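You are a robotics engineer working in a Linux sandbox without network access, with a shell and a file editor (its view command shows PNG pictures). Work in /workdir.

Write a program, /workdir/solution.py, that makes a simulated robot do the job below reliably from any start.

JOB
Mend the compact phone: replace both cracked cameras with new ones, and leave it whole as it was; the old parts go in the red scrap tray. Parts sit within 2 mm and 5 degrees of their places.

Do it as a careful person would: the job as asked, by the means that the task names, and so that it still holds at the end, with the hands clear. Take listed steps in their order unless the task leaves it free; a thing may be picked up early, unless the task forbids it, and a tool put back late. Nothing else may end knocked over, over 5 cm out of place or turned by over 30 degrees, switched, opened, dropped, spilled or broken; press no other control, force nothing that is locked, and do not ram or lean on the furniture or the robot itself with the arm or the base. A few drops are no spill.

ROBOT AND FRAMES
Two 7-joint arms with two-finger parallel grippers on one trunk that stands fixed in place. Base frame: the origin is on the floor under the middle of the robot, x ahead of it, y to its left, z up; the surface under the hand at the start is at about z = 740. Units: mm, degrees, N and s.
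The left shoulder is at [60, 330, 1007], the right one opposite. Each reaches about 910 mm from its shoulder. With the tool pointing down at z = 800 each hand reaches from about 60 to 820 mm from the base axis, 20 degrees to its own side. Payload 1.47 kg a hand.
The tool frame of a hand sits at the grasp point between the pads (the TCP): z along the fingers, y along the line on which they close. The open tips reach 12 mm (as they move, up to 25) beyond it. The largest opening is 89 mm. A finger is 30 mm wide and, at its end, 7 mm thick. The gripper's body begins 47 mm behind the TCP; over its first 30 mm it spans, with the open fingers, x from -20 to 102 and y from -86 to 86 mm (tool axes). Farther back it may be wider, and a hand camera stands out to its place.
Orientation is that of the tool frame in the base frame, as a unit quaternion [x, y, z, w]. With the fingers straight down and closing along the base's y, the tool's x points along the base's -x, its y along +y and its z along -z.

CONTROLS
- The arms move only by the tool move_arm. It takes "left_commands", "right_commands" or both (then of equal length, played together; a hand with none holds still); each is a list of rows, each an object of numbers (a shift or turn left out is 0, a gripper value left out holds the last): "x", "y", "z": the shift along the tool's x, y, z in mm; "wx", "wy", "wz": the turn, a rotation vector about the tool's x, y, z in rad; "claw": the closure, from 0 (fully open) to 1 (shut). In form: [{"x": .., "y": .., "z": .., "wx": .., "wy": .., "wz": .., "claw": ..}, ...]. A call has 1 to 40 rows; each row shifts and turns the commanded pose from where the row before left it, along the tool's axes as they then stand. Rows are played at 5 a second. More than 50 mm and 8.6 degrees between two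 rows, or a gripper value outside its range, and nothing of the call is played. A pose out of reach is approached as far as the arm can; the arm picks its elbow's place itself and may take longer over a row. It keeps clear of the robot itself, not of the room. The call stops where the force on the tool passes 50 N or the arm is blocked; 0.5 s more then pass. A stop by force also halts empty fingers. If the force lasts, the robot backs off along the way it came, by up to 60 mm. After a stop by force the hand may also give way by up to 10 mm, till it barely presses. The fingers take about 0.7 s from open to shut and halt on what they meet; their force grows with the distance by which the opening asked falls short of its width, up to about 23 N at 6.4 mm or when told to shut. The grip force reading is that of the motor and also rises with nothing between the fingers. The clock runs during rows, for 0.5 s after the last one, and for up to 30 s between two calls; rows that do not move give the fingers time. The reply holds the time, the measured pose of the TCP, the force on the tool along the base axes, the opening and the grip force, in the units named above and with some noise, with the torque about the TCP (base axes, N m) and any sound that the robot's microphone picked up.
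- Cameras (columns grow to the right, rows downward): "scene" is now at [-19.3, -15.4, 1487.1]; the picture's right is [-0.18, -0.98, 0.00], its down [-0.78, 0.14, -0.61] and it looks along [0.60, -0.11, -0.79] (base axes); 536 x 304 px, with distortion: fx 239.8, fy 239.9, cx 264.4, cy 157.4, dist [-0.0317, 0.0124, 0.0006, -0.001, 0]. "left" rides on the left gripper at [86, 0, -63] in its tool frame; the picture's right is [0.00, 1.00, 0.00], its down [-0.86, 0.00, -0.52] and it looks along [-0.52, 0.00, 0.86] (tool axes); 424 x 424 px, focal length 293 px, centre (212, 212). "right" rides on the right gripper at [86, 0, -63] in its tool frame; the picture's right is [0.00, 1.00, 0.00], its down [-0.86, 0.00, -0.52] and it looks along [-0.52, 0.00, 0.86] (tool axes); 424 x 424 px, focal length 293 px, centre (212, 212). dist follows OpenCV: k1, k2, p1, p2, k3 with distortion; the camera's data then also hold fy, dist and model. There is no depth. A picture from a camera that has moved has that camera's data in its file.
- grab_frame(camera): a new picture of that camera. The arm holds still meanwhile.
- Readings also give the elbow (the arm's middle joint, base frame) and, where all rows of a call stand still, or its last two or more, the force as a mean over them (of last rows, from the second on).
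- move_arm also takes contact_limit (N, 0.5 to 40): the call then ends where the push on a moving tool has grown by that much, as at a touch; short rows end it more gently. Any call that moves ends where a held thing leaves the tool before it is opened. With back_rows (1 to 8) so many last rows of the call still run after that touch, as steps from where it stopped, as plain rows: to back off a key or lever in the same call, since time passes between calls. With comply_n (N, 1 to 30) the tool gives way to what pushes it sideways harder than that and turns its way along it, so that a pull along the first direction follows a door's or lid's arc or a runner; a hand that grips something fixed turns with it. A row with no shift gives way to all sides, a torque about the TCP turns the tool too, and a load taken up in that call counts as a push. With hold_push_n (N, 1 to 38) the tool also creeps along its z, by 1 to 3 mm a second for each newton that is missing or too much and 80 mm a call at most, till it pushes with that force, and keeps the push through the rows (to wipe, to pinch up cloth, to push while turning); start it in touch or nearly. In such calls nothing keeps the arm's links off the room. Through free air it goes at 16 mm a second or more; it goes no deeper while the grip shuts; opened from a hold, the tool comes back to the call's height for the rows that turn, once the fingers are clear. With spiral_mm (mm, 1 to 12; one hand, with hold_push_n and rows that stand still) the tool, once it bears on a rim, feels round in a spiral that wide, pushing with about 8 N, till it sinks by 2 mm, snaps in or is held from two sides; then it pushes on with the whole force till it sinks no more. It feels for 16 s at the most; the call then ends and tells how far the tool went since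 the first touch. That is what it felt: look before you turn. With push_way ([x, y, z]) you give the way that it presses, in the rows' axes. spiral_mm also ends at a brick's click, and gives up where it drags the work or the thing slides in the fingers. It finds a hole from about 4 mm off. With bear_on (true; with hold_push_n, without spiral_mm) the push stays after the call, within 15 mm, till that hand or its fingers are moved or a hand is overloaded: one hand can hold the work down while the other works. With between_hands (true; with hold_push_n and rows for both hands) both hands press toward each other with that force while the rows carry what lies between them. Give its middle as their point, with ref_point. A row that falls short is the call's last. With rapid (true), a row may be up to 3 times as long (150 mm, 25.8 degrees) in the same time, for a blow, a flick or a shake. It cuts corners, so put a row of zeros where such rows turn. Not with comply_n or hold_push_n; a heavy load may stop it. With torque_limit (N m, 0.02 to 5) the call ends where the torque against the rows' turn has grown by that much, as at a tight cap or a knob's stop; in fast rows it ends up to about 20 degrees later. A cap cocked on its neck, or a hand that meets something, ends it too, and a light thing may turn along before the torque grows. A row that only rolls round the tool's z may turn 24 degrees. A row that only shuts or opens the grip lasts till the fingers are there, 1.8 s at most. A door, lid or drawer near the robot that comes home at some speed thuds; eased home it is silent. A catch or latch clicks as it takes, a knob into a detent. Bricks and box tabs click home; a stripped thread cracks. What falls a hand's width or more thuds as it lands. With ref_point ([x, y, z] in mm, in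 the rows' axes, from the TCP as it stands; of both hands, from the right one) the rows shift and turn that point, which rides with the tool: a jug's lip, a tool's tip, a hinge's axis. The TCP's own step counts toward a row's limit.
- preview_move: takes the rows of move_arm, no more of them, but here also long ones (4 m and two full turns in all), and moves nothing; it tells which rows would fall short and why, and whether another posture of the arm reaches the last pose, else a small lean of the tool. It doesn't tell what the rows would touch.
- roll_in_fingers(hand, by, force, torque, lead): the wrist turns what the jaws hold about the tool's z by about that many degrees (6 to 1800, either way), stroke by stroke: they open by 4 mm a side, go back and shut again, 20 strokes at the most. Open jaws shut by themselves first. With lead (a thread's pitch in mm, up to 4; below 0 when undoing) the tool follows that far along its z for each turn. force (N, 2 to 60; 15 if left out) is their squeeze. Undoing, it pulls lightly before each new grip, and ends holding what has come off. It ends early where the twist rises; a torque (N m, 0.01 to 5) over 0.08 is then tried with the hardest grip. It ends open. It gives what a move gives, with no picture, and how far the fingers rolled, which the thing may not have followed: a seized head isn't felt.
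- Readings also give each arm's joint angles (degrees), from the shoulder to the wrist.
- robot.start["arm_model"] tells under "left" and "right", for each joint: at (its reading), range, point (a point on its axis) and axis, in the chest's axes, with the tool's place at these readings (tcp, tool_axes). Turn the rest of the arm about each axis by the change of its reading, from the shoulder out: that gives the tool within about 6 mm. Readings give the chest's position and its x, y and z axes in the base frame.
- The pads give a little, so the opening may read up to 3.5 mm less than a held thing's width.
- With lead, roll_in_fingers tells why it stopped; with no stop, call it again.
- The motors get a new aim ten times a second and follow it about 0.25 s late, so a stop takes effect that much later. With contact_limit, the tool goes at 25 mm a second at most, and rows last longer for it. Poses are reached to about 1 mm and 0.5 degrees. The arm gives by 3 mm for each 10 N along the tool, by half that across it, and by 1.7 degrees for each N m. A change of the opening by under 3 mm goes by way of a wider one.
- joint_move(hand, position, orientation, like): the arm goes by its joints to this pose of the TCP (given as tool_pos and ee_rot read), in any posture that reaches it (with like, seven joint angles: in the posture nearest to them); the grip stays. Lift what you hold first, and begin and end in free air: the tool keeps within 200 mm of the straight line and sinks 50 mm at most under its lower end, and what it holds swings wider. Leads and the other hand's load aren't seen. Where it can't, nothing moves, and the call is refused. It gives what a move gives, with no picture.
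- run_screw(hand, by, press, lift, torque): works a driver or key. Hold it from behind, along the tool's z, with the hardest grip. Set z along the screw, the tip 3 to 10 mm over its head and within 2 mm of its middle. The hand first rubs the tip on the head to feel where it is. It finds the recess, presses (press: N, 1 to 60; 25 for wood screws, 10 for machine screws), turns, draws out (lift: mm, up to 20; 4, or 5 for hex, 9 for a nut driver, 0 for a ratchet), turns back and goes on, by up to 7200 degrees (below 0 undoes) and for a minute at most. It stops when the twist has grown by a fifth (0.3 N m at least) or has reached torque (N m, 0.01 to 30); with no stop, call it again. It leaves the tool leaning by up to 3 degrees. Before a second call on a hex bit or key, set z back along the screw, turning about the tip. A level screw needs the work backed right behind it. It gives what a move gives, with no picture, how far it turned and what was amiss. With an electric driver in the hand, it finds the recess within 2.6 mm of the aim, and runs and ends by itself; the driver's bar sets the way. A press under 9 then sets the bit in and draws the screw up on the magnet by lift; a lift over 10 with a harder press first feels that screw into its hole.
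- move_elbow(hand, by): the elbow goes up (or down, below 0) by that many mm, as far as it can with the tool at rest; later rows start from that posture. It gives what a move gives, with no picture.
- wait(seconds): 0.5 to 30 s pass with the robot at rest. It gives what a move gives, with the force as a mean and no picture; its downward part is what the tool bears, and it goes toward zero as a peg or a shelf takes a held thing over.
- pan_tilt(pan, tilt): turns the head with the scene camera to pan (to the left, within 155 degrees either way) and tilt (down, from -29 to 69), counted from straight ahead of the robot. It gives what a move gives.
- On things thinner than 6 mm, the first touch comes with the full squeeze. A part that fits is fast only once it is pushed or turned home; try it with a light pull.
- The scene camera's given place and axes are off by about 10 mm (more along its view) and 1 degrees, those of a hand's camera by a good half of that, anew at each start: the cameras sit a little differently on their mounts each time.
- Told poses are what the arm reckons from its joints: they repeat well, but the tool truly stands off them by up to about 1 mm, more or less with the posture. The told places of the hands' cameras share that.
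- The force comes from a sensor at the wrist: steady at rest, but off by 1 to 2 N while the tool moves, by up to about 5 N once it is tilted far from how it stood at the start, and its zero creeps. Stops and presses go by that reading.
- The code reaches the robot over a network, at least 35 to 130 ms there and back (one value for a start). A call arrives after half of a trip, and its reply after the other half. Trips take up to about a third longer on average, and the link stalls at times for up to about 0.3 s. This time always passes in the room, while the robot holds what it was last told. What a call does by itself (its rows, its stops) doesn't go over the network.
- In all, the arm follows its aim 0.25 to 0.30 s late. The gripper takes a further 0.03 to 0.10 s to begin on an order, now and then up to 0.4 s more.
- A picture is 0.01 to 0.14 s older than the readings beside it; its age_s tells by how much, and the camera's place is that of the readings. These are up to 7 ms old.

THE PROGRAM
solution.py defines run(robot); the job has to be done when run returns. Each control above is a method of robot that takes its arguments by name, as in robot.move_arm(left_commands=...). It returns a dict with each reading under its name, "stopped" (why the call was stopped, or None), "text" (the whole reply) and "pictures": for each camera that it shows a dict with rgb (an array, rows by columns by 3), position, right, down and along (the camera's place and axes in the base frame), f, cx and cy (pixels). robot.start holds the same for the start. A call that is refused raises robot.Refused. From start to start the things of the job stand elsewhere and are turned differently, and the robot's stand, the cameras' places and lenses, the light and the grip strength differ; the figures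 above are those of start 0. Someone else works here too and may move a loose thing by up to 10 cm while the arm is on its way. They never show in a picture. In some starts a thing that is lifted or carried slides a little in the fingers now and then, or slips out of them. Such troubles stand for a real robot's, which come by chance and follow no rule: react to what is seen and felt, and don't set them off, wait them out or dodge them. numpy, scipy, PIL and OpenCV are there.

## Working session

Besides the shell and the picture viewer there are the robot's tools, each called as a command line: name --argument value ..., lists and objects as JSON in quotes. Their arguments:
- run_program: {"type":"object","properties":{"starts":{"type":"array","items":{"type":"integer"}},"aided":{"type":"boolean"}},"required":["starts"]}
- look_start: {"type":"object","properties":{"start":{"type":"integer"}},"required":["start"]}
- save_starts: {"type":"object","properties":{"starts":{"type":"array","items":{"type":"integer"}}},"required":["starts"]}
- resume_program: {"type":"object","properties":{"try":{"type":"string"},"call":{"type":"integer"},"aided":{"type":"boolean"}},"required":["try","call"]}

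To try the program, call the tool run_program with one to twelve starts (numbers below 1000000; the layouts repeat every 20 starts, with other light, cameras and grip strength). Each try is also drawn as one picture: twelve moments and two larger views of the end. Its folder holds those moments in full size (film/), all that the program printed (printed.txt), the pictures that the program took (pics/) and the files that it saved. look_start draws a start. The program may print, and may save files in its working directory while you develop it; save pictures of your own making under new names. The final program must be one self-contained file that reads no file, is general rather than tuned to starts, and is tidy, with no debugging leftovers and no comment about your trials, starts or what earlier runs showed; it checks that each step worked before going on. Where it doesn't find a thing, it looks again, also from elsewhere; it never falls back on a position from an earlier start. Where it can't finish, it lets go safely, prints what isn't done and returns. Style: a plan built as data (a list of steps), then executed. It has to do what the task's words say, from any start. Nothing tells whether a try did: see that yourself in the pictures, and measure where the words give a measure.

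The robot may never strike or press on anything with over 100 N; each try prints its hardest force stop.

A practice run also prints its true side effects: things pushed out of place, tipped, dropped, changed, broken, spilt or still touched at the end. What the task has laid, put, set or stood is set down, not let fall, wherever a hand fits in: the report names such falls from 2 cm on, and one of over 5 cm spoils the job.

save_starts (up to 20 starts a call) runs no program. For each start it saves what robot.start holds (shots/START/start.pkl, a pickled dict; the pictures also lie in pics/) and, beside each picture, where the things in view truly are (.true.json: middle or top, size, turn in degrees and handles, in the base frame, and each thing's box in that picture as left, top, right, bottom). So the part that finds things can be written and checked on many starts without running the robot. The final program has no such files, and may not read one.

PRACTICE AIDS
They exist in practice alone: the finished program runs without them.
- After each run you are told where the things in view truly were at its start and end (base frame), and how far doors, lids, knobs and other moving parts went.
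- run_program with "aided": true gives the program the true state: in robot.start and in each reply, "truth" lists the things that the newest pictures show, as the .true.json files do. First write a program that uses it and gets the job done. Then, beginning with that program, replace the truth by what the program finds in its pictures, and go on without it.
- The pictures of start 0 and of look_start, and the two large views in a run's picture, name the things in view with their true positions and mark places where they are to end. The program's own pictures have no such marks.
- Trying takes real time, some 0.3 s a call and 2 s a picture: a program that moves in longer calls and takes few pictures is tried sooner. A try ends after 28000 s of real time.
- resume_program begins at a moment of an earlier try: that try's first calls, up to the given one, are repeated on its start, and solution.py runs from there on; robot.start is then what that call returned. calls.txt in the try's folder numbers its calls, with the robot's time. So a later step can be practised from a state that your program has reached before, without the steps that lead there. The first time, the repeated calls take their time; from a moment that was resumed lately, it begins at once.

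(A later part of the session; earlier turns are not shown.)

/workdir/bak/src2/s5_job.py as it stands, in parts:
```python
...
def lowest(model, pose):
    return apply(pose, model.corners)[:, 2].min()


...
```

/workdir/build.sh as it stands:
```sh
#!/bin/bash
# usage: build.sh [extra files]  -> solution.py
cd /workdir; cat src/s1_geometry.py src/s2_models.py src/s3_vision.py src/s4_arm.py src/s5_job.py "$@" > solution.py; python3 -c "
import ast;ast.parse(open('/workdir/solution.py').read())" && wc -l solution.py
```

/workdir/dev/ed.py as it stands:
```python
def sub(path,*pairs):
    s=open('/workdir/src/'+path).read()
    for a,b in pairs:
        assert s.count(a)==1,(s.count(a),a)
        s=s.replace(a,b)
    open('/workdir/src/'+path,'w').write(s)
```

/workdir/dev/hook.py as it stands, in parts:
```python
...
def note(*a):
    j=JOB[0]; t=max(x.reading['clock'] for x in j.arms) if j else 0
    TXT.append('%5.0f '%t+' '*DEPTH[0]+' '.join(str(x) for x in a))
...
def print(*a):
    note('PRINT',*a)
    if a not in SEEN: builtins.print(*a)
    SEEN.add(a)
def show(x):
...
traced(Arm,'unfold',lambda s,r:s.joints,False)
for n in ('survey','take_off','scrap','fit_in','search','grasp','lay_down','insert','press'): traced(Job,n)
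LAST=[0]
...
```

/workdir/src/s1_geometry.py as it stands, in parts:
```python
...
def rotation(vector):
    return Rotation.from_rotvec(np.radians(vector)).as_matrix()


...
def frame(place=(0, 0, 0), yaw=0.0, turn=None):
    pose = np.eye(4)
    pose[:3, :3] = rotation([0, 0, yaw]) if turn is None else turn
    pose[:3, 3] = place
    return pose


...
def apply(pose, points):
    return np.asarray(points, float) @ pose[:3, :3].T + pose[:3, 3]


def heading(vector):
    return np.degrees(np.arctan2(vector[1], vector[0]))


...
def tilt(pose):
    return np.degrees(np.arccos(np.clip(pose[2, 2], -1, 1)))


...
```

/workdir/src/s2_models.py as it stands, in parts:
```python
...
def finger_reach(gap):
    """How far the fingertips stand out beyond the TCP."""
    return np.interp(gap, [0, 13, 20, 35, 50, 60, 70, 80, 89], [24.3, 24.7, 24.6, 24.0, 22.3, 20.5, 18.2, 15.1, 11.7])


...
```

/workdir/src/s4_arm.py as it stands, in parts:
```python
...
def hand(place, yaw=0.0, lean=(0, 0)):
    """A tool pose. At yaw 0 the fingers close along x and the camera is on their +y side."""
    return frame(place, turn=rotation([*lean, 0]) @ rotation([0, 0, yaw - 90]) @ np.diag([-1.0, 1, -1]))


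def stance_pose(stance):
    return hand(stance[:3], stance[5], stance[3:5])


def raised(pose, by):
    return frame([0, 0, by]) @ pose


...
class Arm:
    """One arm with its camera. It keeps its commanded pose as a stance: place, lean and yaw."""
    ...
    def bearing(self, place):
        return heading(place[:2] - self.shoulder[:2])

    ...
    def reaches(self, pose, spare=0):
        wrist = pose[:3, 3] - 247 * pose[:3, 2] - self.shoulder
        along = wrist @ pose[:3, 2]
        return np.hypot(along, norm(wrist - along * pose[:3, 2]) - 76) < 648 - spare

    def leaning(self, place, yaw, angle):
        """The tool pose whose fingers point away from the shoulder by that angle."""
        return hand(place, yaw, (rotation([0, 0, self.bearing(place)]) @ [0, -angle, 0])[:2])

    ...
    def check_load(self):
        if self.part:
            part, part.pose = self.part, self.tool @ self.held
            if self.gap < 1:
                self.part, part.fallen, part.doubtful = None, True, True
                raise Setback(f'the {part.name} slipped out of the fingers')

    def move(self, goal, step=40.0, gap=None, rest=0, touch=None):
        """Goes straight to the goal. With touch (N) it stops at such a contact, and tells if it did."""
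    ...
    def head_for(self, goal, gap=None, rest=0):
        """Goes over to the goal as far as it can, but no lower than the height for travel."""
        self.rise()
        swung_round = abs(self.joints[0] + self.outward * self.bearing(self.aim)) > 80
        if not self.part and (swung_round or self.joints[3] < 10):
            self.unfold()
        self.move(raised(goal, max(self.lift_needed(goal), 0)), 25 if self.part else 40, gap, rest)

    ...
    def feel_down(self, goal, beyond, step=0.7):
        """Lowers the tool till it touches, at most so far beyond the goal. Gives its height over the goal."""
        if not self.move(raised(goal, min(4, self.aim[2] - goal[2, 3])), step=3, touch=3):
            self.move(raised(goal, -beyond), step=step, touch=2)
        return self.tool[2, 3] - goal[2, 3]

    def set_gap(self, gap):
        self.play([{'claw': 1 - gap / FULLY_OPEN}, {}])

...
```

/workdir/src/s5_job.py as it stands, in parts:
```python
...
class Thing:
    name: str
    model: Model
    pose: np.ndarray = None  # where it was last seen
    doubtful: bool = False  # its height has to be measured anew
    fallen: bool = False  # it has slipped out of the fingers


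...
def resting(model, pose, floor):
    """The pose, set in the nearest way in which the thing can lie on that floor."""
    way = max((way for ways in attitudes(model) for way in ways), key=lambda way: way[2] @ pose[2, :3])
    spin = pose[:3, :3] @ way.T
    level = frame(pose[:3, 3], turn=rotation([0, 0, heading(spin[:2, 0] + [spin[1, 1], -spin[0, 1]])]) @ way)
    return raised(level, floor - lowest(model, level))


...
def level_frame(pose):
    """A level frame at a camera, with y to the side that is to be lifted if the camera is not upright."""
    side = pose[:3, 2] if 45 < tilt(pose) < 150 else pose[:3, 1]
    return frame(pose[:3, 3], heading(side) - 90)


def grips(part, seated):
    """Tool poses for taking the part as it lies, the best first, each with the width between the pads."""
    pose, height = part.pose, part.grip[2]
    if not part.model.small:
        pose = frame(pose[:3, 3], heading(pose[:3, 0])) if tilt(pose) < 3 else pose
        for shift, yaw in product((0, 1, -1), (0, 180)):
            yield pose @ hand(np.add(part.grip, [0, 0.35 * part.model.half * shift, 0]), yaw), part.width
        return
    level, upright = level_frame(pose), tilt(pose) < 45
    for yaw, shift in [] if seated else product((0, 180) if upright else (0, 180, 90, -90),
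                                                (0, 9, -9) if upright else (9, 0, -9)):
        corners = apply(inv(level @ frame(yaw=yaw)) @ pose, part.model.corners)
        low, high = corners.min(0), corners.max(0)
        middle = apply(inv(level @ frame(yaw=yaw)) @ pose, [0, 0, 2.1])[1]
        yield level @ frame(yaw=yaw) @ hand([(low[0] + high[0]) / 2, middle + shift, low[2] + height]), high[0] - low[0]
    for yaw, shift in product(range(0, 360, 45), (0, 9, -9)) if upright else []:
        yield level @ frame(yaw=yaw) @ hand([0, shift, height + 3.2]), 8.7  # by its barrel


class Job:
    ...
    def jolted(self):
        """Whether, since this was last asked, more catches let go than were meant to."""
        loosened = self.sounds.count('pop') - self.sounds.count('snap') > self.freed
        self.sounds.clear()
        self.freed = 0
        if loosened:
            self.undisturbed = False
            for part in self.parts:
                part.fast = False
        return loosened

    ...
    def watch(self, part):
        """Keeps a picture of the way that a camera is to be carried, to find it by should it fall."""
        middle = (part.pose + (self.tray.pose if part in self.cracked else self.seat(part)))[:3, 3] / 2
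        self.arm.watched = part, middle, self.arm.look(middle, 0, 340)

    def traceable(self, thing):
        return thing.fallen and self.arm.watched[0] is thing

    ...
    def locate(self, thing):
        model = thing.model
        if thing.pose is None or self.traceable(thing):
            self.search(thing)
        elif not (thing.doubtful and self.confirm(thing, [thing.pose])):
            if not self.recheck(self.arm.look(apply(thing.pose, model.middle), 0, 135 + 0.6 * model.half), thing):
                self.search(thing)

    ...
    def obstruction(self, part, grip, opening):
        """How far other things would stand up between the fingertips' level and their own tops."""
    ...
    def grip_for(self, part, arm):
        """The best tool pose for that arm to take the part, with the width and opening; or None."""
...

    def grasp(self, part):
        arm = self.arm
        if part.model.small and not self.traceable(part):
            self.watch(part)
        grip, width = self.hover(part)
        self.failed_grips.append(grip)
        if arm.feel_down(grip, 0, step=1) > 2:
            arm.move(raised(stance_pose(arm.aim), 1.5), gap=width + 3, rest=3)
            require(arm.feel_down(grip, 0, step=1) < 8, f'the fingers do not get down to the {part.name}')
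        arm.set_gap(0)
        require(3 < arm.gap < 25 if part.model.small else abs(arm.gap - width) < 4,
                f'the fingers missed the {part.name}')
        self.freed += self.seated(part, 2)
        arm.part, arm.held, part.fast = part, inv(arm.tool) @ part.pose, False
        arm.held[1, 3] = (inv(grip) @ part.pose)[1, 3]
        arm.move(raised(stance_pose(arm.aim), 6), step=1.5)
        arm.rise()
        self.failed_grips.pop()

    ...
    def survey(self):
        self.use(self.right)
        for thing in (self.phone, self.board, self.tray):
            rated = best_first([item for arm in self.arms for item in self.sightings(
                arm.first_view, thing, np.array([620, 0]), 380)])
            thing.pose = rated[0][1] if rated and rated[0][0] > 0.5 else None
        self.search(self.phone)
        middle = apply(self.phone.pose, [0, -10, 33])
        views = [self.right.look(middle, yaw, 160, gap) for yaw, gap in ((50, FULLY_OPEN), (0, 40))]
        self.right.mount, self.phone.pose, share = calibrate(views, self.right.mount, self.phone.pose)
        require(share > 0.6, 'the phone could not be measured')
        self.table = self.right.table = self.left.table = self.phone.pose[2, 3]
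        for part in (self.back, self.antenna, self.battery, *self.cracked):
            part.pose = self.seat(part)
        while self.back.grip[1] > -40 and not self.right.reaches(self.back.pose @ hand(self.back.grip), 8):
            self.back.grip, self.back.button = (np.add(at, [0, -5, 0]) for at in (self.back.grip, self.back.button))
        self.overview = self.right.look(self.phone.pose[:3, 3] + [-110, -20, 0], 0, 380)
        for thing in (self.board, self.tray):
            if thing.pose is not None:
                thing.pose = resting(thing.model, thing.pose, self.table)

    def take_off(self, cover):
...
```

```bash
cd /workdir; for s in 5 9 12; do echo == $s; grep -A24 'DROP' runs/032_start$s/trace.txt | grep -v 'battery\|antenna cover (' | cut -c1-160; done; echo; grep -B12 -A3 'tray has been moved' runs/032_start7/trace.txt | cut -c1-160;  grep -B12 -A3 'has not snapped' runs/032_start1/trace.txt | cut -c1-160
```

```text
== 5
  146  PRINT DROP cracked camera 0.02 T(692.3 -88.8 814.0 y94.1 t150.7)
  146 PRINT scrap the second cracked camera: the cracked camera slipped out of the fingers
  146 scrap cracked camera
  148  recheck -> scrap tray v28 True 0.98 T(729.4 185.7 740.2 y180.0 t0.0)
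  148  search cracked camera
  150      * cracked camera (716.0, -176.0, 744.0) 180.0 0
  156   sightings -> cracked camera v30 [[0.52 T(709.0 -159.0 764.5 y-90.4 t0.0)] [0.52 T(709.0 -159.2 764.2 y-89.9 t0.0)]]
  156   sightings -> cracked camera v31 [[0.52 T(701.6 -164.1 763.4 y-89.2 t0.0)] [0.46 T(700.9 -161.4 764.8 y-101.9 t0.0)]]
  156   inspect -> cracked camera at [ 707.6 -139.2  772.8]: [0.79 T(711.4 -175.4 740.8 y-90.3 t0.0)]
  165   sightings -> cracked camera v32 [[0.44 T(715.9 -72.0 775.8 y-101.0 t118.0)] [0.42 T(704.9 -80.4 754.1 y0.7 t118.0)]]
  165   sightings -> cracked camera v33 [[0.50 T(709.3 -94.4 751.6 y-89.1 t180.0)] [0.48 T(699.8 -103.1 753.0 y179.0 t180.0)]]
  165   inspect -> cracked camera at [693.6 -92.9 772.8]: [0.43 T(699.1 -89.2 770.0 y-98.2 t180.0)]
  165   confirm -> cracked camera True -1.00 T(711.4 -175.4 740.8 y-90.3 t0.0)
  165  grasp cracked camera
  175   recheck -> cracked camera v34 True 0.74 T(711.0 -174.7 740.8 y-90.1 t0.0)
  180   feel_down -> 1.10 xy [-0.1  0.1] F [-0.7, -0.1, 1.6] gap 27.6
  181   set_gap -> 13.1 F [-0.3, 0.8, 1.1]
  187  ~ STOP stopped in row 13 (right hand): the held thing left the tool; the commanded pose is now the measured one
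  187  ~ gap 12.9 -> 0.0 at [692.7 100.2 807. ]
  187 PRINT scrap the second cracked camera: the cracked camera slipped out of the fingers
  187 scrap cracked camera
  190     * cracked camera (774.0, 51.0, 744.0) -180.0 180
  190  recheck -> scrap tray v35 True 0.98 T(729.5 185.8 740.3 y180.0 t0.0)
  190  search cracked camera
  196   sightings -> cracked camera v37 [[0.69 T(769.5 51.7 745.5 y-89.3 t0.0)] [0.68 T(769.4 51.8 745.6 y-89.8 t0.0)]]
== 9
   65   PRINT DROP back cover 0.75 T(595.9 -66.4 809.9 y102.0 t169.8)
   65 PRINT take off the back cover: the back cover slipped out of the fingers
   65 take_off back cover
   66     * back cover (609.0, -61.0, 745.0) -88.0 0
   69  sightings -> back cover v14 [[0.55 T(608.3 -58.2 743.1 y2.7 t0.0)] [0.39 T(611.2 -58.1 744.0 y-0.1 t0.0)]]
   69  sightings -> back cover v15 [[0.96 T(609.1 -60.2 740.4 y2.3 t0.0)] [0.66 T(607.3 -58.8 743.5 y2.5 t0.0)]]
   69  inspect -> back cover at [590.7 -61.8 787. ]: [0.94 T(609.0 -60.2 740.3 y2.4 t0.0)]
   69  confirm -> back cover True -1.00 T(609.0 -60.2 740.3 y2.4 t0.0)
   69  grasp back cover
   80   recheck -> back cover v16 True 0.94 T(608.8 -60.3 739.9 y2.4 t0.0)
   84   feel_down -> 22.19 xy [0.5 0.2] F [-0.6, -0.3, 1.8] gap 74.8
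   87   feel_down -> 17.29 xy [0.2 0.4] F [-0.3, 0.2, 0.1] gap 62.8
   87 PRINT take off the back cover: the fingers do not get down to the back cover
   88 set_gap -> 66.4 F [-1.6, 0.1, -0.9]
   89 take_off back cover
   93  sightings -> back cover v17 [[0.37 T(611.4 -58.1 743.0 y-0.1 t0.0)] [0.25 T(605.7 -35.8 767.1 y-180.0 t0.0)]]
   93  sightings -> back cover v18 [[0.64 T(607.4 -58.7 742.5 y2.4 t0.0)] [0.64 T(607.4 -58.7 742.5 y2.5 t0.0)]]
   93  inspect -> back cover at [608.8 -60.3 739.9]: [0.93 T(608.9 -60.2 740.2 y2.4 t0.0)]
   93  confirm -> back cover True -1.00 T(608.9 -60.2 740.2 y2.4 t0.0)
   93  grasp back cover
  114   recheck -> back cover v19 True 0.88 T(608.9 -60.3 739.9 y2.4 t0.0)
  117   feel_down -> 22.17 xy [0.5 0.1] F [-0.4, 0.1, 0.6] gap 74.8
  120   feel_down -> 17.17 xy [ 0.1 -0.2] F [0.0, 0.0, 0.4] gap 62.8
== 12
   65   PRINT DROP back cover 0.02 T(570.3 -106.9 810.0 y97.9 t169.1)
   65 PRINT take off the back cover: the back cover slipped out of the fingers
   65 take_off back cover
   66     * back cover (618.0, -104.0, 762.0) -94.0 37
   69  sightings -> back cover v14 [[0.32 T(618.6 -99.8 762.7 y-4.0 t48.0)] [0.14 T(615.4 -101.7 766.8 y-10.2 t48.0)]]
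   69  sightings -> back cover v15 [[0.21 T(617.5 -107.0 763.8 y-4.0 t48.0)] [0.19 T(616.8 -85.2 766.9 y176.1 t48.0)]]
   69  inspect -> back cover at [ 571.4 -106.   785.9]: [0.23 T(618.8 -99.8 762.3 y-4.0 t48.0)]
   69  confirm -> back cover False -1.00 T(571.4 -106.0 785.9 y8.4 t11.0)
   85  recheck -> back cover v16 False 0.07 T(571.4 -106.0 785.9 y8.4 t11.0)
   85  search back cover
   87   sightings -> back cover v17 [[0.21 T(440.7 -398.2 744.3 y-89.5 t0.0)] [0.19 T(448.6 -397.9 744.4 y90.5 t0.0)]]
   92   sightings -> back cover v18 [[0.24 T(430.5 -400.2 744.4 y-89.3 t0.0)] [0.24 T(430.6 -399.9 744.6 y90.7 t0.0)]]
   98   sightings -> back cover v19 [[0.38 T(916.3 -200.6 745.4 y-14.1 t0.0)] [0.35 T(913.8 -206.3 746.0 y165.7 t0.0)]]
  109   sightings -> back cover v20 [[0.25 T(620.2 -97.9 744.5 y-4.4 t0.0)] [0.18 T(622.1 -72.5 743.1 y175.5 t0.0)]]
  118   sightings -> back cover v21 [[0.27 T(431.9 -396.1 744.8 y-89.6 t0.0)] [0.27 T(431.6 -396.8 744.4 y90.4 t0.0)]]
  123   sightings -> back cover v22 [[0.21 T(464.3 -403.6 744.9 y90.2 t0.0)] [0.21 T(463.8 -404.0 744.5 y-89.8 t0.0)]]
  130   sightings -> back cover v23 [[0.12 T(498.2 210.0 748.5 y90.0 t0.0)] [0.12 T(498.3 210.1 747.8 y-90.0 t0.0)]]
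  137   sightings -> back cover v24 [[0.26 T(431.2 -411.2 744.2 y90.1 t0.0)] [0.26 T(431.5 -410.9 744.7 y90.1 t0.0)]]
  145   sightings -> back cover v25 [[0.31 T(598.8 304.8 754.7 y90.0 t0.0)] [0.28 T(533.7 304.8 755.1 y90.1 t0.0)]]
  151   sightings -> back cover v26 [[0.24 T(425.4 -398.0 743.7 y-90.2 t0.0)] [0.24 T(425.4 -397.9 743.7 y89.8 t0.0)]]
  157   sightings -> back cover v27 [[0.24 T(425.8 -404.2 744.2 y89.8 t0.0)] [0.24 T(425.8 -404.2 744.3 y-90.2 t0.0)]]
  164   sightings -> back cover v28 [[0.17 T(387.1 173.3 744.1 y0.0 t0.0)] [0.17 T(387.1 171.4 744.0 y-180.0 t0.0)]]
  172   sightings -> back cover v29 [[0.27 T(387.9 -373.7 744.1 y-180.0 t0.0)] [0.23 T(425.7 -412.0 743.3 y-89.8 t0.0)]]

  170 scrap cracked camera
  171  recheck -> scrap tray v29 True 0.62 T(725.2 90.0 740.5 y89.9 t0.0)
  177  sightings -> cracked camera v30 [[0.73 T(693.3 -203.7 765.1 y0.2 t0.0)] [0.72 T(693.3 -204.2 764.4 y0.5 t0.0)]]
  177  inspect -> cracked camera at [ 693.2 -203.2  766.1]: [0.74 T(693.4 -202.9 766.6 y0.5 t0.0)]
  177  confirm -> cracked camera True -1.00 T(693.4 -202.9 766.6 y0.5 t0.0) seat [0.2 0.4 0.4] y0.4 mis 0.52
  177  grasp cracked camera
  185   recheck -> cracked camera v33 True 0.70 T(693.4 -203.1 766.6 y-0.6 t0.0) seat [0.2 0.2 0.5] y-0.7 mis 0.50
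  188   feel_down -> 0.19 xy [-0.1  0.2] F [0.5, 0.0, 0.0] gap 14.8
  190   set_gap -> 8.9 F [0.4, 0.1, 1.5]
  191   ~ heard: pop F [0.1, 0.0, -0.2] z 802.1
  196     * cracked camera (704.0, 103.0, 786.0) -146.0 12
  196  recheck -> scrap tray v34 False 0.54 T(725.2 90.0 740.5 y89.9 t0.0)
  196 PRINT scrap the second cracked camera: the tray has been moved
  196 lay_down [right]
  203  feel_down -> 0.25 xy [0.1 0.3] F [0.4, -0.2, 0.3] gap 8.9
  204  set_gap -> 25.5 F [0.1, -0.2, 0.2]
  205 scrap cracked camera
  207  recheck -> scrap tray v35 True 0.62 T(725.2 90.0 740.5 y89.9 t0.0)
  209     * cracked camera (623.0, 21.0, 744.0) -90.0 0
  209  recheck -> cracked camera v36 True 0.74 T(623.9 15.8 740.5 y1.1 t0.0)
  209  grasp cracked camera
  214   recheck -> cracked camera v38 True 0.72 T(623.9 15.9 740.5 y1.5 t0.0)
  219   feel_down -> -0.41 xy [0.1 0.2] F [0.3, -0.1, 0.0] gap 27.8
  221   set_gap -> 13.3 F [0.5, -0.2, 0.1]
  226     * cracked camera (703.0, 102.0, 786.0) -146.0 12
  226  recheck -> scrap tray v39 False 0.54 T(725.2 90.0 740.5 y89.9 t0.0)
  226 PRINT scrap the second cracked camera: the tray has been moved
  226 lay_down [right]
  228  ~ right hand out of reach,  row 2 (row 2: the arm is stretched; short by 4.0 mm and 6.0 degr F [0.2, -0.3, 0.0] z 806.4
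  229  ~ right hand out of reach,  row 1 (row 1: the arm is stretched; short by 4.0 mm and 5.0 degr F [0.2, 0.0, 0.1] z 806.9
  416   set_gap -> 60.0 F [0.2, 0.1, 0.2]
  419  insert back cover
  423      * back cover (630.0, -100.0, 778.0) -90.0 0
  423   measure_held -> [0.89] 0.89 held [0.0, 0.04, 0.08] rot [ 0.2 -0.3 -0.2] phone T(629.3 -100.3 739.6 y0.2 t0.1)
  427   feel_down -> 1.15 xy [-0.2 -0.2] F [0.4, 0.1, 0.9] gap 60.0
  428   set_gap -> 72.0 F [0.3, 0.2, 0.2]
  430     * back cover (630.0, -100.0, 772.0) -90.0 0
  430  recheck -> back cover v72 True 0.96 T(629.1 -100.3 766.7 y0.4 t0.0) seat [-0.2  0.1  1.1] y0.3 mis 0.53
  430  press back cover
  439   ~ heard: snap F [1.1, -0.3, 3.7] z 798.4
  441   ~ heard: pop F [0.2, 0.1, 0.1] z 803.3
  443  recheck -> back cover v73 True 0.96 T(629.4 -100.3 766.4 y0.3 t0.0) seat [0.1 0.1 0.8] y0.1 mis 0.30
  443 PRINT fit the back cover: the back cover has not snapped in
  443 fit_in back cover
  447  sightings -> back cover v74 [[0.96 T(629.3 -100.2 766.7 y0.3 t0.0)] [0.47 T(629.3 -100.2 766.7 y-179.7 t0.0)]]
  447  inspect -> back cover at [ 629.4 -100.3  766.4]: [0.92 T(629.4 -100.2 766.8 y0.3 t0.0)]
```

```bash
cd /workdir/dev; python3 - <<'E'
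from ed import sub
sub('s5_job.py',
("Keeps a picture of the way that a camera is to be carried","Keeps a picture of the way that the part is to be carried"),
("""        if part.model.small and not self.traceable(part):
            self.watch(part)
""","""        if not part.model.small and lowest(part.model, part.pose) < self.table + 2 and tilt(part.pose) < 15:
            self.draw_free(part)
        if not self.traceable(part):
            self.watch(part)
"""),
("""        for part in self.parts:
            part.doubtful = True
""","""        for thing in self.things:
            thing.doubtful = True
"""),
("                thing.pose = resting(thing.model, thing.pose, self.table)\n","                thing.pose, thing.doubtful = resting(thing.model, thing.pose, self.table), True\n"),
("    doubtful: bool = False  # its height has to be measured anew","    doubtful: bool = False  # it has to be measured from two sides"),
("""    def grasp(self, part):""",'''    def draw_free(self, cover):
        """Slides a cover away from a thing that leaves a finger no room beside it."""
        arm, choice = self.arm, self.grip_for(cover, self.arm)
        if choice and self.obstruction(cover, choice[0], choice[2]) > 2:
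            grip, _, opening = choice
            way = min((frame(shift * grip[:3, 1]) for shift in (22, -22)),
                      key=lambda way: self.obstruction(cover, way @ grip, opening))
            top = raised(grip, cover.button[2] + finger_reach(0) - cover.grip[2])
            arm.travel(top, gap=0, rest=2)
            arm.feel_down(top, 3)
            arm.move(way @ raised(stance_pose(arm.aim), -1), step=4)
            cover.pose = way @ cover.pose
            self.locate(cover)

    def grasp(self, part):'''),
('''def grips(part, seated):
    """Tool poses for taking the part as it lies, the best first, each with the width between the pads."""
    pose, height = part.pose, part.grip[2]
    if not part.model.small:
        pose = frame(pose[:3, 3], heading(pose[:3, 0])) if tilt(pose) < 3 else pose
        for shift, yaw in product((0, 1, -1), (0, 180)):
            yield pose @ hand(np.add(part.grip, [0, 0.35 * part.model.half * shift, 0]), yaw), part.width
        return
    level, upright = level_frame(pose), tilt(pose) < 45
    for yaw, shift in [] if seated else product((0, 180) if upright else (0, 180, 90, -90),
                                                (0, 9, -9) if upright else (9, 0, -9)):
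        corners = apply(inv(level @ frame(yaw=yaw)) @ pose, part.model.corners)
        low, high = corners.min(0), corners.max(0)
        middle = apply(inv(level @ frame(yaw=yaw)) @ pose, [0, 0, 2.1])[1]
        yield level @ frame(yaw=yaw) @ hand([(low[0] + high[0]) / 2, middle + shift, low[2] + height]), high[0] - low[0]
    for yaw, shift in product(range(0, 360, 45), (0, 9, -9)) if upright else []:
        yield level @ frame(yaw=yaw) @ hand([0, shift, height + 3.2]), 8.7  # by its barrel
''','''def cover_grips(part):
    pose = frame(part.pose[:3, 3], heading(part.pose[:3, 0])) if tilt(part.pose) < 3 else part.pose
    return [(pose @ hand(np.add(part.grip, [0, 0.35 * part.model.half * shift, 0]), yaw), part.width)
            for shift in (0, 1, -1) for yaw in (0, 180)]


def body_grip(part, yaw):
    level = level_frame(part.pose) @ frame(yaw=yaw)
    corners = apply(inv(level) @ part.pose, part.model.corners)
    low, high, body = corners.min(0), corners.max(0), apply(inv(level) @ part.pose, [0, 0, 2.1])
    return level @ hand([(low[0] + high[0]) / 2, body[1], low[2] + part.grip[2]]), high[0] - low[0]


def barrel_grip(part, yaw):
    return level_frame(part.pose) @ hand(np.add(part.grip, [0, 0, 3.2]), yaw), 8.7


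def grips(part, seated):
    """Tool poses for taking the part as it lies, the best first, each with the width between the pads."""
    if not part.model.small:
        return cover_grips(part)
    barrel = [barrel_grip(part, yaw) for yaw in range(0, 360, 45)]
    if seated:
        return barrel
    if tilt(part.pose) < 45:
        plain, shifts = [body_grip(part, yaw) for yaw in (0, 180)] + barrel, (0, 9, -9)
    else:
        plain, shifts = [body_grip(part, yaw) for yaw in (0, 180, 90, -90)], (9, 0, -9)
    tip = finger_reach(13)
    on_corner = [frame([0, 0, tip], turn=rotation([0, lean, 0])) @ frame([13, 0, -tip]) for lean in (12, 24, 36)]
    return ([(grip @ frame([shift, 0, 0]), width) for grip, width in plain for shift in shifts]
            + [(grip @ leaned, width) for leaned in on_corner for grip, width in plain])
'''))
E
sed -i "s/'search','grasp',/'search','draw_free','grasp',/" hook.py
cat > x5.py <<'E'

# staged drops: the first carry of a named part ends with a drop at a given place in the phone's frame
PLAN=None; DONE=[]
CASES={(680,-50):[('back cover',(-70.5,-10,14),0),('cracked camera',(95,90,12),0),('new camera',(100,-90,40),40)],
       (580,-100):[('back cover',(36,-4,42),0),('antenna cover',(-64,-40,12),0),('new camera',(-120,-110,35),-50)],
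       (630,-50):[('back cover',(-40,10,42),0),('antenna cover',(-31,-30,40),0),('new camera',(0,10,40),0)],
       (680,-150):[('antenna cover',(0,30,40),0),('new camera',(95,-60,14),0),('back cover',(0,30,42),0)],
       (580,-50):[('back cover',(15,-30,42),0),('new camera',(-34,-20,40),0),('cracked camera',(-35,40,40),0)]}
_travel=Arm.travel
def travel(self,goal,gap=None,rest=0):
    j=JOB[0]
    if self.part:
        key=tuple(int(round(v/50)*50+(30 if i==0 else 0)) for i,v in enumerate(j.phone.pose[:2,3]-[30,0]))
        for name,at,lean in CASES.get(key,[]):
            if name==self.part.name and name not in DONE:
                DONE.append(name); part=self.part
                pose=frame(apply(j.phone.pose,at),turn=rotation([0,lean,0]))@inv(self.held)
                if not self.reaches(pose,5): pose=self.leaning(pose[:3,3]+[0,0,4],self.bearing(pose[:3,3])-90,25)
                self.head_for(pose); self.move(pose,10,rest=1)
                self.part=None; self.set_gap(self.gap+8); self.set_gap(0); self.part=part
                builtins.print('DROP',name,at); note('PRINT DROP',name,at,show(self.tool))
                self.check_load()
    return _travel(self,goal,gap,rest)
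Arm.travel=travel
E
cd ..; ./build.sh dev/hook.py dev/x5.py
```

```text
1398 solution.py
```

run_program --starts '[9,12,11,7,13]' --aided true

```text
start 9: the program ran to its end; ended at 669 s after 418 calls; force stops 0; side effects: none; picture: runs/033_start9/film.png
truly, at the start (base frame, mm): fresh camera middle [518.0, -273.0, 755.0], turned -59.0 degrees; fresh camera middle [561.0, -248.0, 755.0], turned -59.0 degrees; back cover middle [680.0, -50.0, 771.0], turned -90.0 degrees; mend scrap top [730.0, 185.0, 744.0], turned -90.0 degrees; spares board middle [541.0, -265.0, 745.0], turned -59.0 degrees
truly, at the end (base frame, mm): back cover middle [680.0, -50.0, 771.0], turned -90.0 degrees; mend scrap top [730.0, 185.0, 744.0], turned -90.0 degrees; front cover middle [588.0, 460.0, 749.0], turned -90.0 degrees; spares board middle [541.0, -265.0, 745.0], turned -59.0 degrees
DROP back cover (-70.5, -10, 14)
take off the back cover: the back cover slipped out of the fingers
take off the back cover: the fingers do not get down to the back cover
DROP cracked camera (95, 90, 12)
scrap the first cracked camera: the cracked camera slipped out of the fingers
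DROP new camera (100, -90, 40)
fit the first new camera: the new camera slipped out of the fingers
The phone is mended.
cpu 127 clock   669  pics 109

start 12: the program ran to its end; ended at 376 s after 132 calls; force stops 0; side effects: none; picture: runs/033_start12/film.png
truly, at the start (base frame, mm): fresh camera middle [486.0, -322.0, 755.0], turned -81.0 degrees; fresh camera middle [536.0, -315.0, 755.0], turned -81.0 degrees; back cover middle [580.0, -100.0, 771.0], turned -90.0 degrees; cracked camera middle [567.0, -147.0, 771.0], turned -90.0 degrees; cracked camera middle [593.0, -147.0, 771.0], turned -90.0 degrees; mend scrap top [630.0, 135.0, 744.0], turned -90.0 degrees; red scrap tray middle [630.0, 135.0, 750.0], turned -90.0 degrees; spares board middle [512.0, -323.0, 745.0], turned -81.0 degrees; screen window middle [570.0, 378.0, 752.0], turned -90.0 degrees; front cover middle [488.0, 410.0, 749.0], turned -90.0 degrees; fascia parts board middle [560.0, 410.0, 745.0], turned -90.0 degrees
truly, at the end (base frame, mm): grey battery middle [580.0, -92.0, 769.0], turned -90.0 degrees; fresh camera middle [486.0, -322.0, 755.0], turned -81.0 degrees; fresh camera middle [536.0, -315.0, 755.0], turned -81.0 degrees; antenna cover middle [580.0, -141.0, 770.0], turned -90.0 degrees; back cover middle [619.0, -104.0, 762.0], turned -95.0 degrees; cracked camera middle [567.0, -147.0, 771.0], turned -90.0 degrees; cracked camera middle [593.0, -147.0, 771.0], turned -90.0 degrees; mend scrap top [630.0, 135.0, 744.0], turned -90.0 degrees; front cover middle [488.0, 410.0, 749.0], turned -90.0 degrees; spares board middle [512.0, -323.0, 745.0], turned -81.0 degrees; number keypad middle [570.0, 446.0, 754.0], turned -90.0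 degrees; screen window middle [570.0, 378.0, 752.0], turned -90.0 degrees; fascia parts board middle [560.0, 410.0, 745.0], turned -90.0 degrees; back shell middle [475.0, 615.0, 745.0], turned -90.0 degrees; small screen middle [645.0, 438.0, 753.0], turned -90.0 degrees
DROP back cover (36, -4, 42)
take off the back cover: the back cover slipped out of the fingers
take off the back cover: the back cover was not found
take off the back cover: the back cover lies out of reach
Not done: take off the back cover; take off the antenna cover; scrap the first cracked camera; scrap the second cracked camera; see that the battery is fast; fit the first new camera; fit the second new camera; fit the antenna cover; fit the back cover; see that the first cracked camera is in the tray; see that the second cracked camera is in the tray
cpu 189 clock   376  pics 59

start 11: the program ran to its end; ended at 498 s after 188 calls; force stops 0; side effects: none; picture: runs/033_start11/film.png
truly, at the start (base frame, mm): fresh camera middle [544.0, -304.0, 755.0], turned -74.0 degrees; fresh camera middle [593.0, -290.0, 755.0], turned -74.0 degrees; back cover middle [630.0, -50.0, 771.0], turned -90.0 degrees; mend scrap top [680.0, 185.0, 744.0], turned -90.0 degrees; spares board middle [570.0, -302.0, 745.0], turned -74.0 degrees; red scrap tray middle [680.0, 185.0, 750.0], turned -90.0 degrees
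truly, at the end (base frame, mm): grey battery middle [630.0, -42.0, 769.0], turned -90.0 degrees; fresh camera middle [544.0, -304.0, 755.0], turned -74.0 degrees; fresh camera middle [593.0, -290.0, 755.0], turned -74.0 degrees; antenna cover middle [595.0, -84.0, 758.0], turned -90.0 degrees; back cover middle [525.0, 36.0, 745.0], turned -90.0 degrees; cracked camera middle [617.0, -97.0, 772.0], turned -89.0 degrees; cracked camera middle [643.0, -97.0, 771.0], turned -90.0 degrees; mend scrap top [680.0, 185.0, 744.0], turned -90.0 degrees; compact phone leaflet middle [832.0, -139.0, 873.0], turned -102.0 degrees; spares board middle [570.0, -302.0, 745.0], turned -74.0 degrees; red scrap tray middle [680.0, 185.0, 750.0], turned -90.0 degrees; front cover middle [538.0, 460.0, 749.0], turned -90.0 degrees; screen window middle [620.0, 428.0, 752.0], turned -90.0 degrees; number keypad middle [620.0, 496.0, 754.0], turned -90.0 degrees; fascia parts board middle [610.0, 460.0, 745.0], turned -90.0 degrees; back shell middle [525.0, 665.0, 745.0], turned -90.0 degrees
DROP back cover (-40, 10, 42)
take off the back cover: the back cover slipped out of the fingers
DROP antenna cover (-31, -30, 40)
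take off the antenna cover: the antenna cover slipped out of the fingers
take off the antenna cover: the fingers missed the antenna cover
take off the antenna cover: other parts were heard to come loose
^^^^^^^^^^^^^^^
RuntimeError: dev limit

cpu 243 clock   498  pics 62

start 7: the program ran to its end; ended at 596 s after 386 calls; force stops 0; side effects: none; picture: runs/033_start7/film.png
truly, at the start (base frame, mm): fresh camera middle [633.0, -324.0, 755.0], turned -111.0 degrees; fresh camera middle [679.0, -343.0, 755.0], turned -111.0 degrees; back cover middle [680.0, -150.0, 771.0], turned -90.0 degrees; mend scrap top [730.0, 85.0, 744.0], turned -90.0 degrees; red scrap tray middle [730.0, 85.0, 750.0], turned -90.0 degrees; front cover middle [588.0, 360.0, 749.0], turned -90.0 degrees; spares board middle [654.0, -338.0, 745.0], turned -111.0 degrees; screen window middle [670.0, 328.0, 752.0], turned -90.0 degrees
truly, at the end (base frame, mm): back cover middle [680.0, -150.0, 771.0], turned -90.0 degrees; mend scrap top [730.0, 85.0, 744.0], turned -90.0 degrees; front cover middle [588.0, 360.0, 749.0], turned -90.0 degrees; back shell middle [575.0, 565.0, 745.0], turned -90.0 degrees
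DROP back cover (0, 30, 42)
take off the back cover: the back cover slipped out of the fingers
DROP antenna cover (0, 30, 40)
take off the antenna cover: the antenna cover slipped out of the fingers
DROP new camera (95, -60, 14)
fit the first new camera: the new camera slipped out of the fingers
The phone is mended.
cpu 117 clock   596  pics 99

start 13: the program ran to its end; ended at 248 s after 99 calls; force stops 0; side effects: none; picture: runs/033_start13/film.png
truly, at the start (base frame, mm): fresh camera middle [461.0, -170.0, 755.0], turned -57.0 degrees; fresh camera middle [503.0, -143.0, 755.0], turned -57.0 degrees; back cover middle [580.0, -50.0, 771.0], turned -90.0 degrees; cracked camera middle [567.0, -97.0, 771.0], turned -90.0 degrees; cracked camera middle [593.0, -97.0, 771.0], turned -90.0 degrees; mend scrap top [630.0, 185.0, 744.0], turned -90.0 degrees; red scrap tray middle [630.0, 185.0, 750.0], turned -90.0 degrees; spares board middle [485.0, -161.0, 745.0], turned -57.0 degrees; screen window middle [570.0, 428.0, 752.0], turned -90.0 degrees; front cover middle [488.0, 460.0, 749.0], turned -90.0 degrees; call keypad middle [645.0, 418.0, 754.0], turned -90.0 degrees; fascia parts board middle [560.0, 460.0, 745.0], turned -90.0 degrees; number keypad middle [570.0, 496.0, 754.0], turned -90.0 degrees
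truly, at the end (base frame, mm): grey battery middle [580.0, -42.0, 769.0], turned -90.0 degrees; fresh camera middle [461.0, -170.0, 755.0], turned -57.0 degrees; antenna cover middle [580.0, -91.0, 770.0], turned -90.0 degrees; back cover middle [617.0, -81.0, 762.0], turned -96.0 degrees; cracked camera middle [567.0, -97.0, 771.0], turned -90.0 degrees; cracked camera middle [593.0, -97.0, 771.0], turned -90.0 degrees; mend scrap top [630.0, 185.0, 744.0], turned -90.0 degrees; front cover middle [488.0, 460.0, 749.0], turned -90.0 degrees; screen window middle [570.0, 428.0, 752.0], turned -90.0 degrees; number keypad middle [570.0, 496.0, 754.0], turned -90.0 degrees; fascia parts board middle [560.0, 460.0, 745.0], turned -90.0 degrees; back shell middle [475.0, 665.0, 745.0], turned -90.0 degrees; call keypad middle [645.0, 418.0, 754.0], turned -90.0 degrees; small screen middle [645.0, 488.0, 753.0], turned -90.0 degrees; spares board middle [485.0, -161.0, 745.0], turned -57.0 degrees
DROP back cover (15, -30, 42)
take off the back cover: the back cover slipped out of the fingers
take off the back cover: the back cover lies out of reach
Not done: take off the back cover; take off the antenna cover; scrap the first cracked camera; scrap the second cracked camera; see that the battery is fast; fit the first new camera; fit the second new camera; fit the antenna cover; fit the back cover; see that the first cracked camera is in the tray; see that the second cracked camera is in the tray
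cpu 132 clock   248  pics 42
```

```bash
cd /workdir; F="grep -v sightings"; echo == 9; grep -A200 'DROP back' runs/033_start9/trace.txt | $F | grep -E 'PRINT|draw|feel|\* back|grasp|set_gap|~|\* fresh|confirm' | cut -c1-140 | head -64; echo == 12;  grep -A14 'DROP' runs/033_start12/trace.txt | cut -c1-160; echo == 11;  grep -A34 'DROP ant' runs/033_start11/trace.txt | cut -c1-160
```

```text
== 9
   69   PRINT DROP back cover (-70.5, -10, 14) T(610.1 -64.6 780.9 y89.8 t179.4)
   69 PRINT take off the back cover: the back cover slipped out of the fingers
   70 set_gap -> 4.0 F [-0.2, 0.3, 0.1]
   74      * back cover (610.0, -60.0, 745.0) -90.0 0
   78   confirm -> back cover True -1.00 T(610.0 -59.9 740.1 y-0.5 t0.0)
   78  grasp back cover
   78   draw_free back cover
   90    feel_down -> 0.16 xy [0.  0.2] F [-0.4, -0.1, 0.6] gap 0.0
   96        * back cover (606.0, -59.0, 745.0) -90.0 0
  100     confirm -> back cover True -1.00 T(605.6 -59.1 739.9 y-0.6 t0.1)
  119   feel_down -> 14.98 xy [ 0.6 -0. ] F [-0.2, 0.2, 0.3] gap 72.0
  121   feel_down -> 15.98 xy [0.5 0.2] F [-0.2, 0.4, 0.2] gap 63.2
  121 PRINT take off the back cover: the fingers do not get down to the back cover
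  123 set_gap -> 66.8 F [-2.1, 0.3, -0.5]
  143   confirm -> back cover True -1.00 T(605.6 -59.1 740.2 y-0.5 t0.0)
  155  confirm -> antenna cover True -1.00 T(680.0 -90.5 767.6 y-0.1 t0.4) seat [0.1 0.7 0.4] y0.0 mis 0.75
  155  grasp antenna cover
  166   feel_down -> -0.03 xy [-0.3  0.3] F [-0.2, 0.1, 0.0] gap 54.0
  167   ~ heard: pop F [-0.6, -0.2, 2.4] z 792.4
  167   set_gap -> 46.0 F [-0.6, -0.2, 2.4]
  176   feel_down -> 0.09 xy [ 0.4 -0.1] F [0.0, 0.2, -0.1] gap 46.0
  178   set_gap -> 58.4 F [-0.3, 0.2, -0.2]
  186  confirm -> scrap tray True -1.00 T(729.8 185.2 739.6 y-180.0 t0.0)
  191  confirm -> cracked camera True -1.00 T(667.1 -102.2 766.6 y0.3 t0.0) seat [0.2 0.7 0.8] y0.4 mis 0.81
  191  grasp cracked camera
  201   feel_down -> -0.21 xy [ 0.  -0.1] F [0.0, 0.5, 0.0] gap 14.8
  203   set_gap -> 8.8 F [-0.9, 0.6, 1.9]
  204   ~ heard: pop F [-0.2, 0.0, -0.4] z 801.6
  210  set_gap -> 16.4 F [0.8, -0.6, -0.3]
  212  set_gap -> 0.0 F [0.9, -0.6, -0.3]
  212  PRINT DROP cracked camera (95, 90, 12) T(775.3 39.6 785.2 y27.7 t155.1)
  212 PRINT scrap the first cracked camera: the cracked camera slipped out of the fingers
  213 set_gap -> 4.0 F [0.7, -0.8, -0.2]
  219  confirm -> scrap tray True -1.00 T(729.9 185.0 739.5 y-0.1 t0.0)
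  236   confirm -> cracked camera False -1.00 T(786.3 45.3 758.7 y-62.1 t24.9)
  258   confirm -> cracked camera True -1.00 T(773.8 38.0 748.3 y-81.6 t180.0)
  258  grasp cracked camera
  272   feel_down -> -0.24 xy [-0.2  0.2] F [0.8, -0.9, -0.1] gap 27.6
  273   set_gap -> 13.2 F [0.5, -0.9, 0.1]
  284  feel_down -> -3.32 xy [0.4 0.2] F [0.5, -0.6, 0.0] gap 13.2
  285  set_gap -> 22.0 F [0.4, -0.8, -0.2]
  296  confirm -> cracked camera True -1.00 T(693.1 -102.4 766.1 y0.6 t0.0) seat [0.2 0.5 0.3] y0.7 mis 0.66
  296  grasp cracked camera
  307   feel_down -> -0.66 xy [ 0.3 -0.2] F [-0.5, 0.1, 0.2] gap 14.4
  309   set_gap -> 8.8 F [-1.5, -0.3, 2.6]
  310   ~ heard: pop F [-0.5, 0.1, -0.1] z 801.7
  319  feel_down -> -2.47 xy [ 0.1 -0.3] F [0.5, -0.6, 0.6] gap 8.8
  320  set_gap -> 22.4 F [0.1, -0.7, 0.0]
  330  confirm -> new camera True -1.00 T(563.1 -251.9 751.3 y30.4 t0.0)
  330  grasp new camera
  342   feel_down -> 0.31 xy [0.  0.2] F [-0.2, -0.1, -0.1] gap 27.6
  343   set_gap -> 13.2 F [-0.5, -0.2, -0.1]
  349   ~ gap 13.2 -> 12.8 at [ 796.4 -140.1  805.4]
  351   set_gap -> 21.2 F [0.5, -1.0, 0.4]
  353   set_gap -> 0.0 F [0.4, -1.1, 0.2]
  353   PRINT DROP new camera (100, -90, 40) T(796.2 -140.4 803.5 y14.5 t154.8)
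  353 PRINT fit the first new camera: the new camera slipped out of the fingers
  357      * fresh camera (820.0, -134.0, 748.0) -164.0 21
  370   confirm -> new camera True -1.00 T(817.1 -134.9 743.0 y-74.9 t17.3)
  370  grasp new camera
  377      * fresh camera (822.0, -134.0, 744.0) -164.0 0
  385   feel_down -> -0.82 xy [0.3 0.2] F [0.5, -0.8, 0.4] gap 28.4
  386   set_gap -> 12.8 F [0.6, -1.1, 0.7]
  396   feel_down -> 5.46 xy [0.2 0.2] F [0.0, 0.0, 0.7] gap 12.8
== 12
   65   PRINT DROP back cover (36, -4, 42) T(616.3 -108.1 805.4 y90.0 t179.8)
   65 PRINT take off the back cover: the back cover slipped out of the fingers
   65 take_off back cover
   65  search back cover
   68      * grey battery (580.0, -92.0, 769.0) -90.0 0
   68      * antenna cover (580.0, -141.0, 770.0) -90.0 0
   68      * back cover (619.0, -104.0, 762.0) -95.0 37
   72   sightings -> back cover v16 [[0.12 T(622.5 -102.7 759.2 y-11.5 t36.0)] [0.10 T(622.7 -105.1 743.5 y1.4 t0.0)]]
   72   sightings -> back cover v17 [[0.14 T(619.0 -101.7 761.3 y-9.5 t36.0)] [0.10 T(611.3 -107.6 766.1 y-12.1 t48.0)]]
   72   inspect -> back cover at [593.  -93.  771.8]: [0.36 T(617.9 -103.0 759.5 y-5.7 t37.8)]
   72   confirm -> back cover False -1.00 T(616.3 -103.6 781.9 y-0.0 t0.1)
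   83   sightings -> back cover v18 [[0.23 T(621.1 -106.8 743.4 y-5.3 t0.0)] [0.20 T(491.7 -396.7 744.2 y90.2 t0.0)]]
   86   sightings -> back cover v19 [[0.23 T(469.4 -398.5 744.7 y-90.2 t0.0)] [0.20 T(478.9 -398.5 744.7 y89.7 t0.0)]]
   90   sightings -> back cover v20 [[0.29 T(906.2 -382.1 746.8 y9.9 t0.0)] [0.25 T(903.2 -224.7 741.8 y-12.5 t0.0)]]
  101   sightings -> back cover v21 [[0.25 T(618.2 -97.5 745.7 y-5.4 t0.0)] [0.21 T(619.0 -100.4 748.9 y-4.7 t0.0)]]
== 11
  176   PRINT DROP antenna cover (-31, -30, 40) T(598.9 -80.2 804.6 y90.1 t179.6)
  176 PRINT take off the antenna cover: the antenna cover slipped out of the fingers
  177 take_off antenna cover
  177  search antenna cover
  180      * antenna cover (594.0, -85.0, 758.0) -90.0 45
  184   sightings -> antenna cover v34 [[0.74 T(597.1 -80.9 764.3 y0.1 t48.0)] [0.15 T(639.3 -101.7 745.2 y-90.8 t0.0)]]
  184   sightings -> antenna cover v35 [[0.85 T(594.8 -83.8 760.5 y0.0 t48.0)] [0.85 T(594.8 -83.8 760.6 y0.1 t48.0)]]
  184   inspect -> antenna cover at [618.5 -82.3 772.3]: [0.94 T(595.6 -84.9 756.5 y-0.5 t45.2)]
  204   sightings -> antenna cover v36 [[0.15 T(648.6 -7.1 771.7 y91.4 t0.0)] [0.15 T(641.9 -7.7 770.6 y92.6 t0.0)]]
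  204   sightings -> antenna cover v37 [[0.36 T(626.0 -24.6 743.8 y179.6 t0.0)] [0.21 T(620.7 -20.5 755.1 y-165.1 t36.0)]]
  204   inspect -> antenna cover at [605.5  -0.8 772.3]: [0.23 T(627.1 -25.5 741.8 y179.2 t2.2)]
  233   sightings -> antenna cover v38 [[0.26 T(640.9 -93.5 745.2 y-90.1 t0.0)] [0.21 T(640.7 -93.4 746.5 y-90.4 t12.0)]]
  233   sightings -> antenna cover v39 [[0.16 T(652.7 -105.7 743.1 y-176.8 t0.0)] [0.10 T(622.4 -95.4 742.7 y-176.4 t0.0)]]
  233   inspect -> antenna cover at [ 632.5 -138.9  772.3]: [0.21 T(641.1 -102.6 762.0 y178.9 t2.7)]
  259   sightings -> antenna cover v40 [[0.13 T(626.5 -14.2 757.7 y174.5 t48.0)] [0.13 T(631.6 3.2 784.7 y86.5 t48.0)]]
  259   sightings -> antenna cover v41 [[0.16 T(648.5 -8.4 771.7 y89.8 t0.0)] [0.15 T(628.0 -0.7 754.0 y-3.3 t36.0)]]
  259   inspect -> antenna cover at [657.1  -3.2 772.3]: [0.19 T(627.4 7.0 774.2 y0.0 t24.0)]
  259   confirm -> antenna cover True -1.00 T(595.6 -84.9 756.5 y-0.5 t45.2)
  259  grasp antenna cover
  285   recheck -> antenna cover v42 True 0.90 T(595.6 -84.6 756.5 y-0.4 t45.2)
  289   feel_down -> 5.49 xy [ 0.3 -0.3] F [-0.5, 0.7, 0.5] gap 54.0
  292   feel_down -> 4.39 xy [ 0.3 -0.6] F [-0.7, 0.7, 0.5] gap 48.8
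  294   ~ heard: pop F [-3.1, 0.7, 4.5] z 779.4
  294   set_gap -> 0.0 F [-3.1, 0.7, 4.5]
  294 PRINT take off the antenna cover: the fingers missed the antenna cover
  294 PRINT take off the antenna cover: other parts were heard to come loose
  296 set_gap -> 3.6 F [-2.1, 0.7, 0.4]
  298 take_off back cover
  300     * antenna cover (597.0, -84.0, 760.0) -90.0 52
  300     * cracked camera (617.0, -97.0, 772.0) -89.0 0
  303  sightings -> back cover v43 [[0.96 T(526.0 35.9 740.1 y0.0 t0.0)] [0.49 T(525.6 37.9 742.3 y0.3 t0.0)]]
  303  inspect -> back cover at [525.7  36.1 739.8]: [0.92 T(525.9 36.0 740.1 y0.0 t0.1)]
  303  confirm -> back cover True -1.00 T(525.9 36.0 740.1 y0.0 t0.1)
  303 take_off antenna cover
  303  search antenna cover
```

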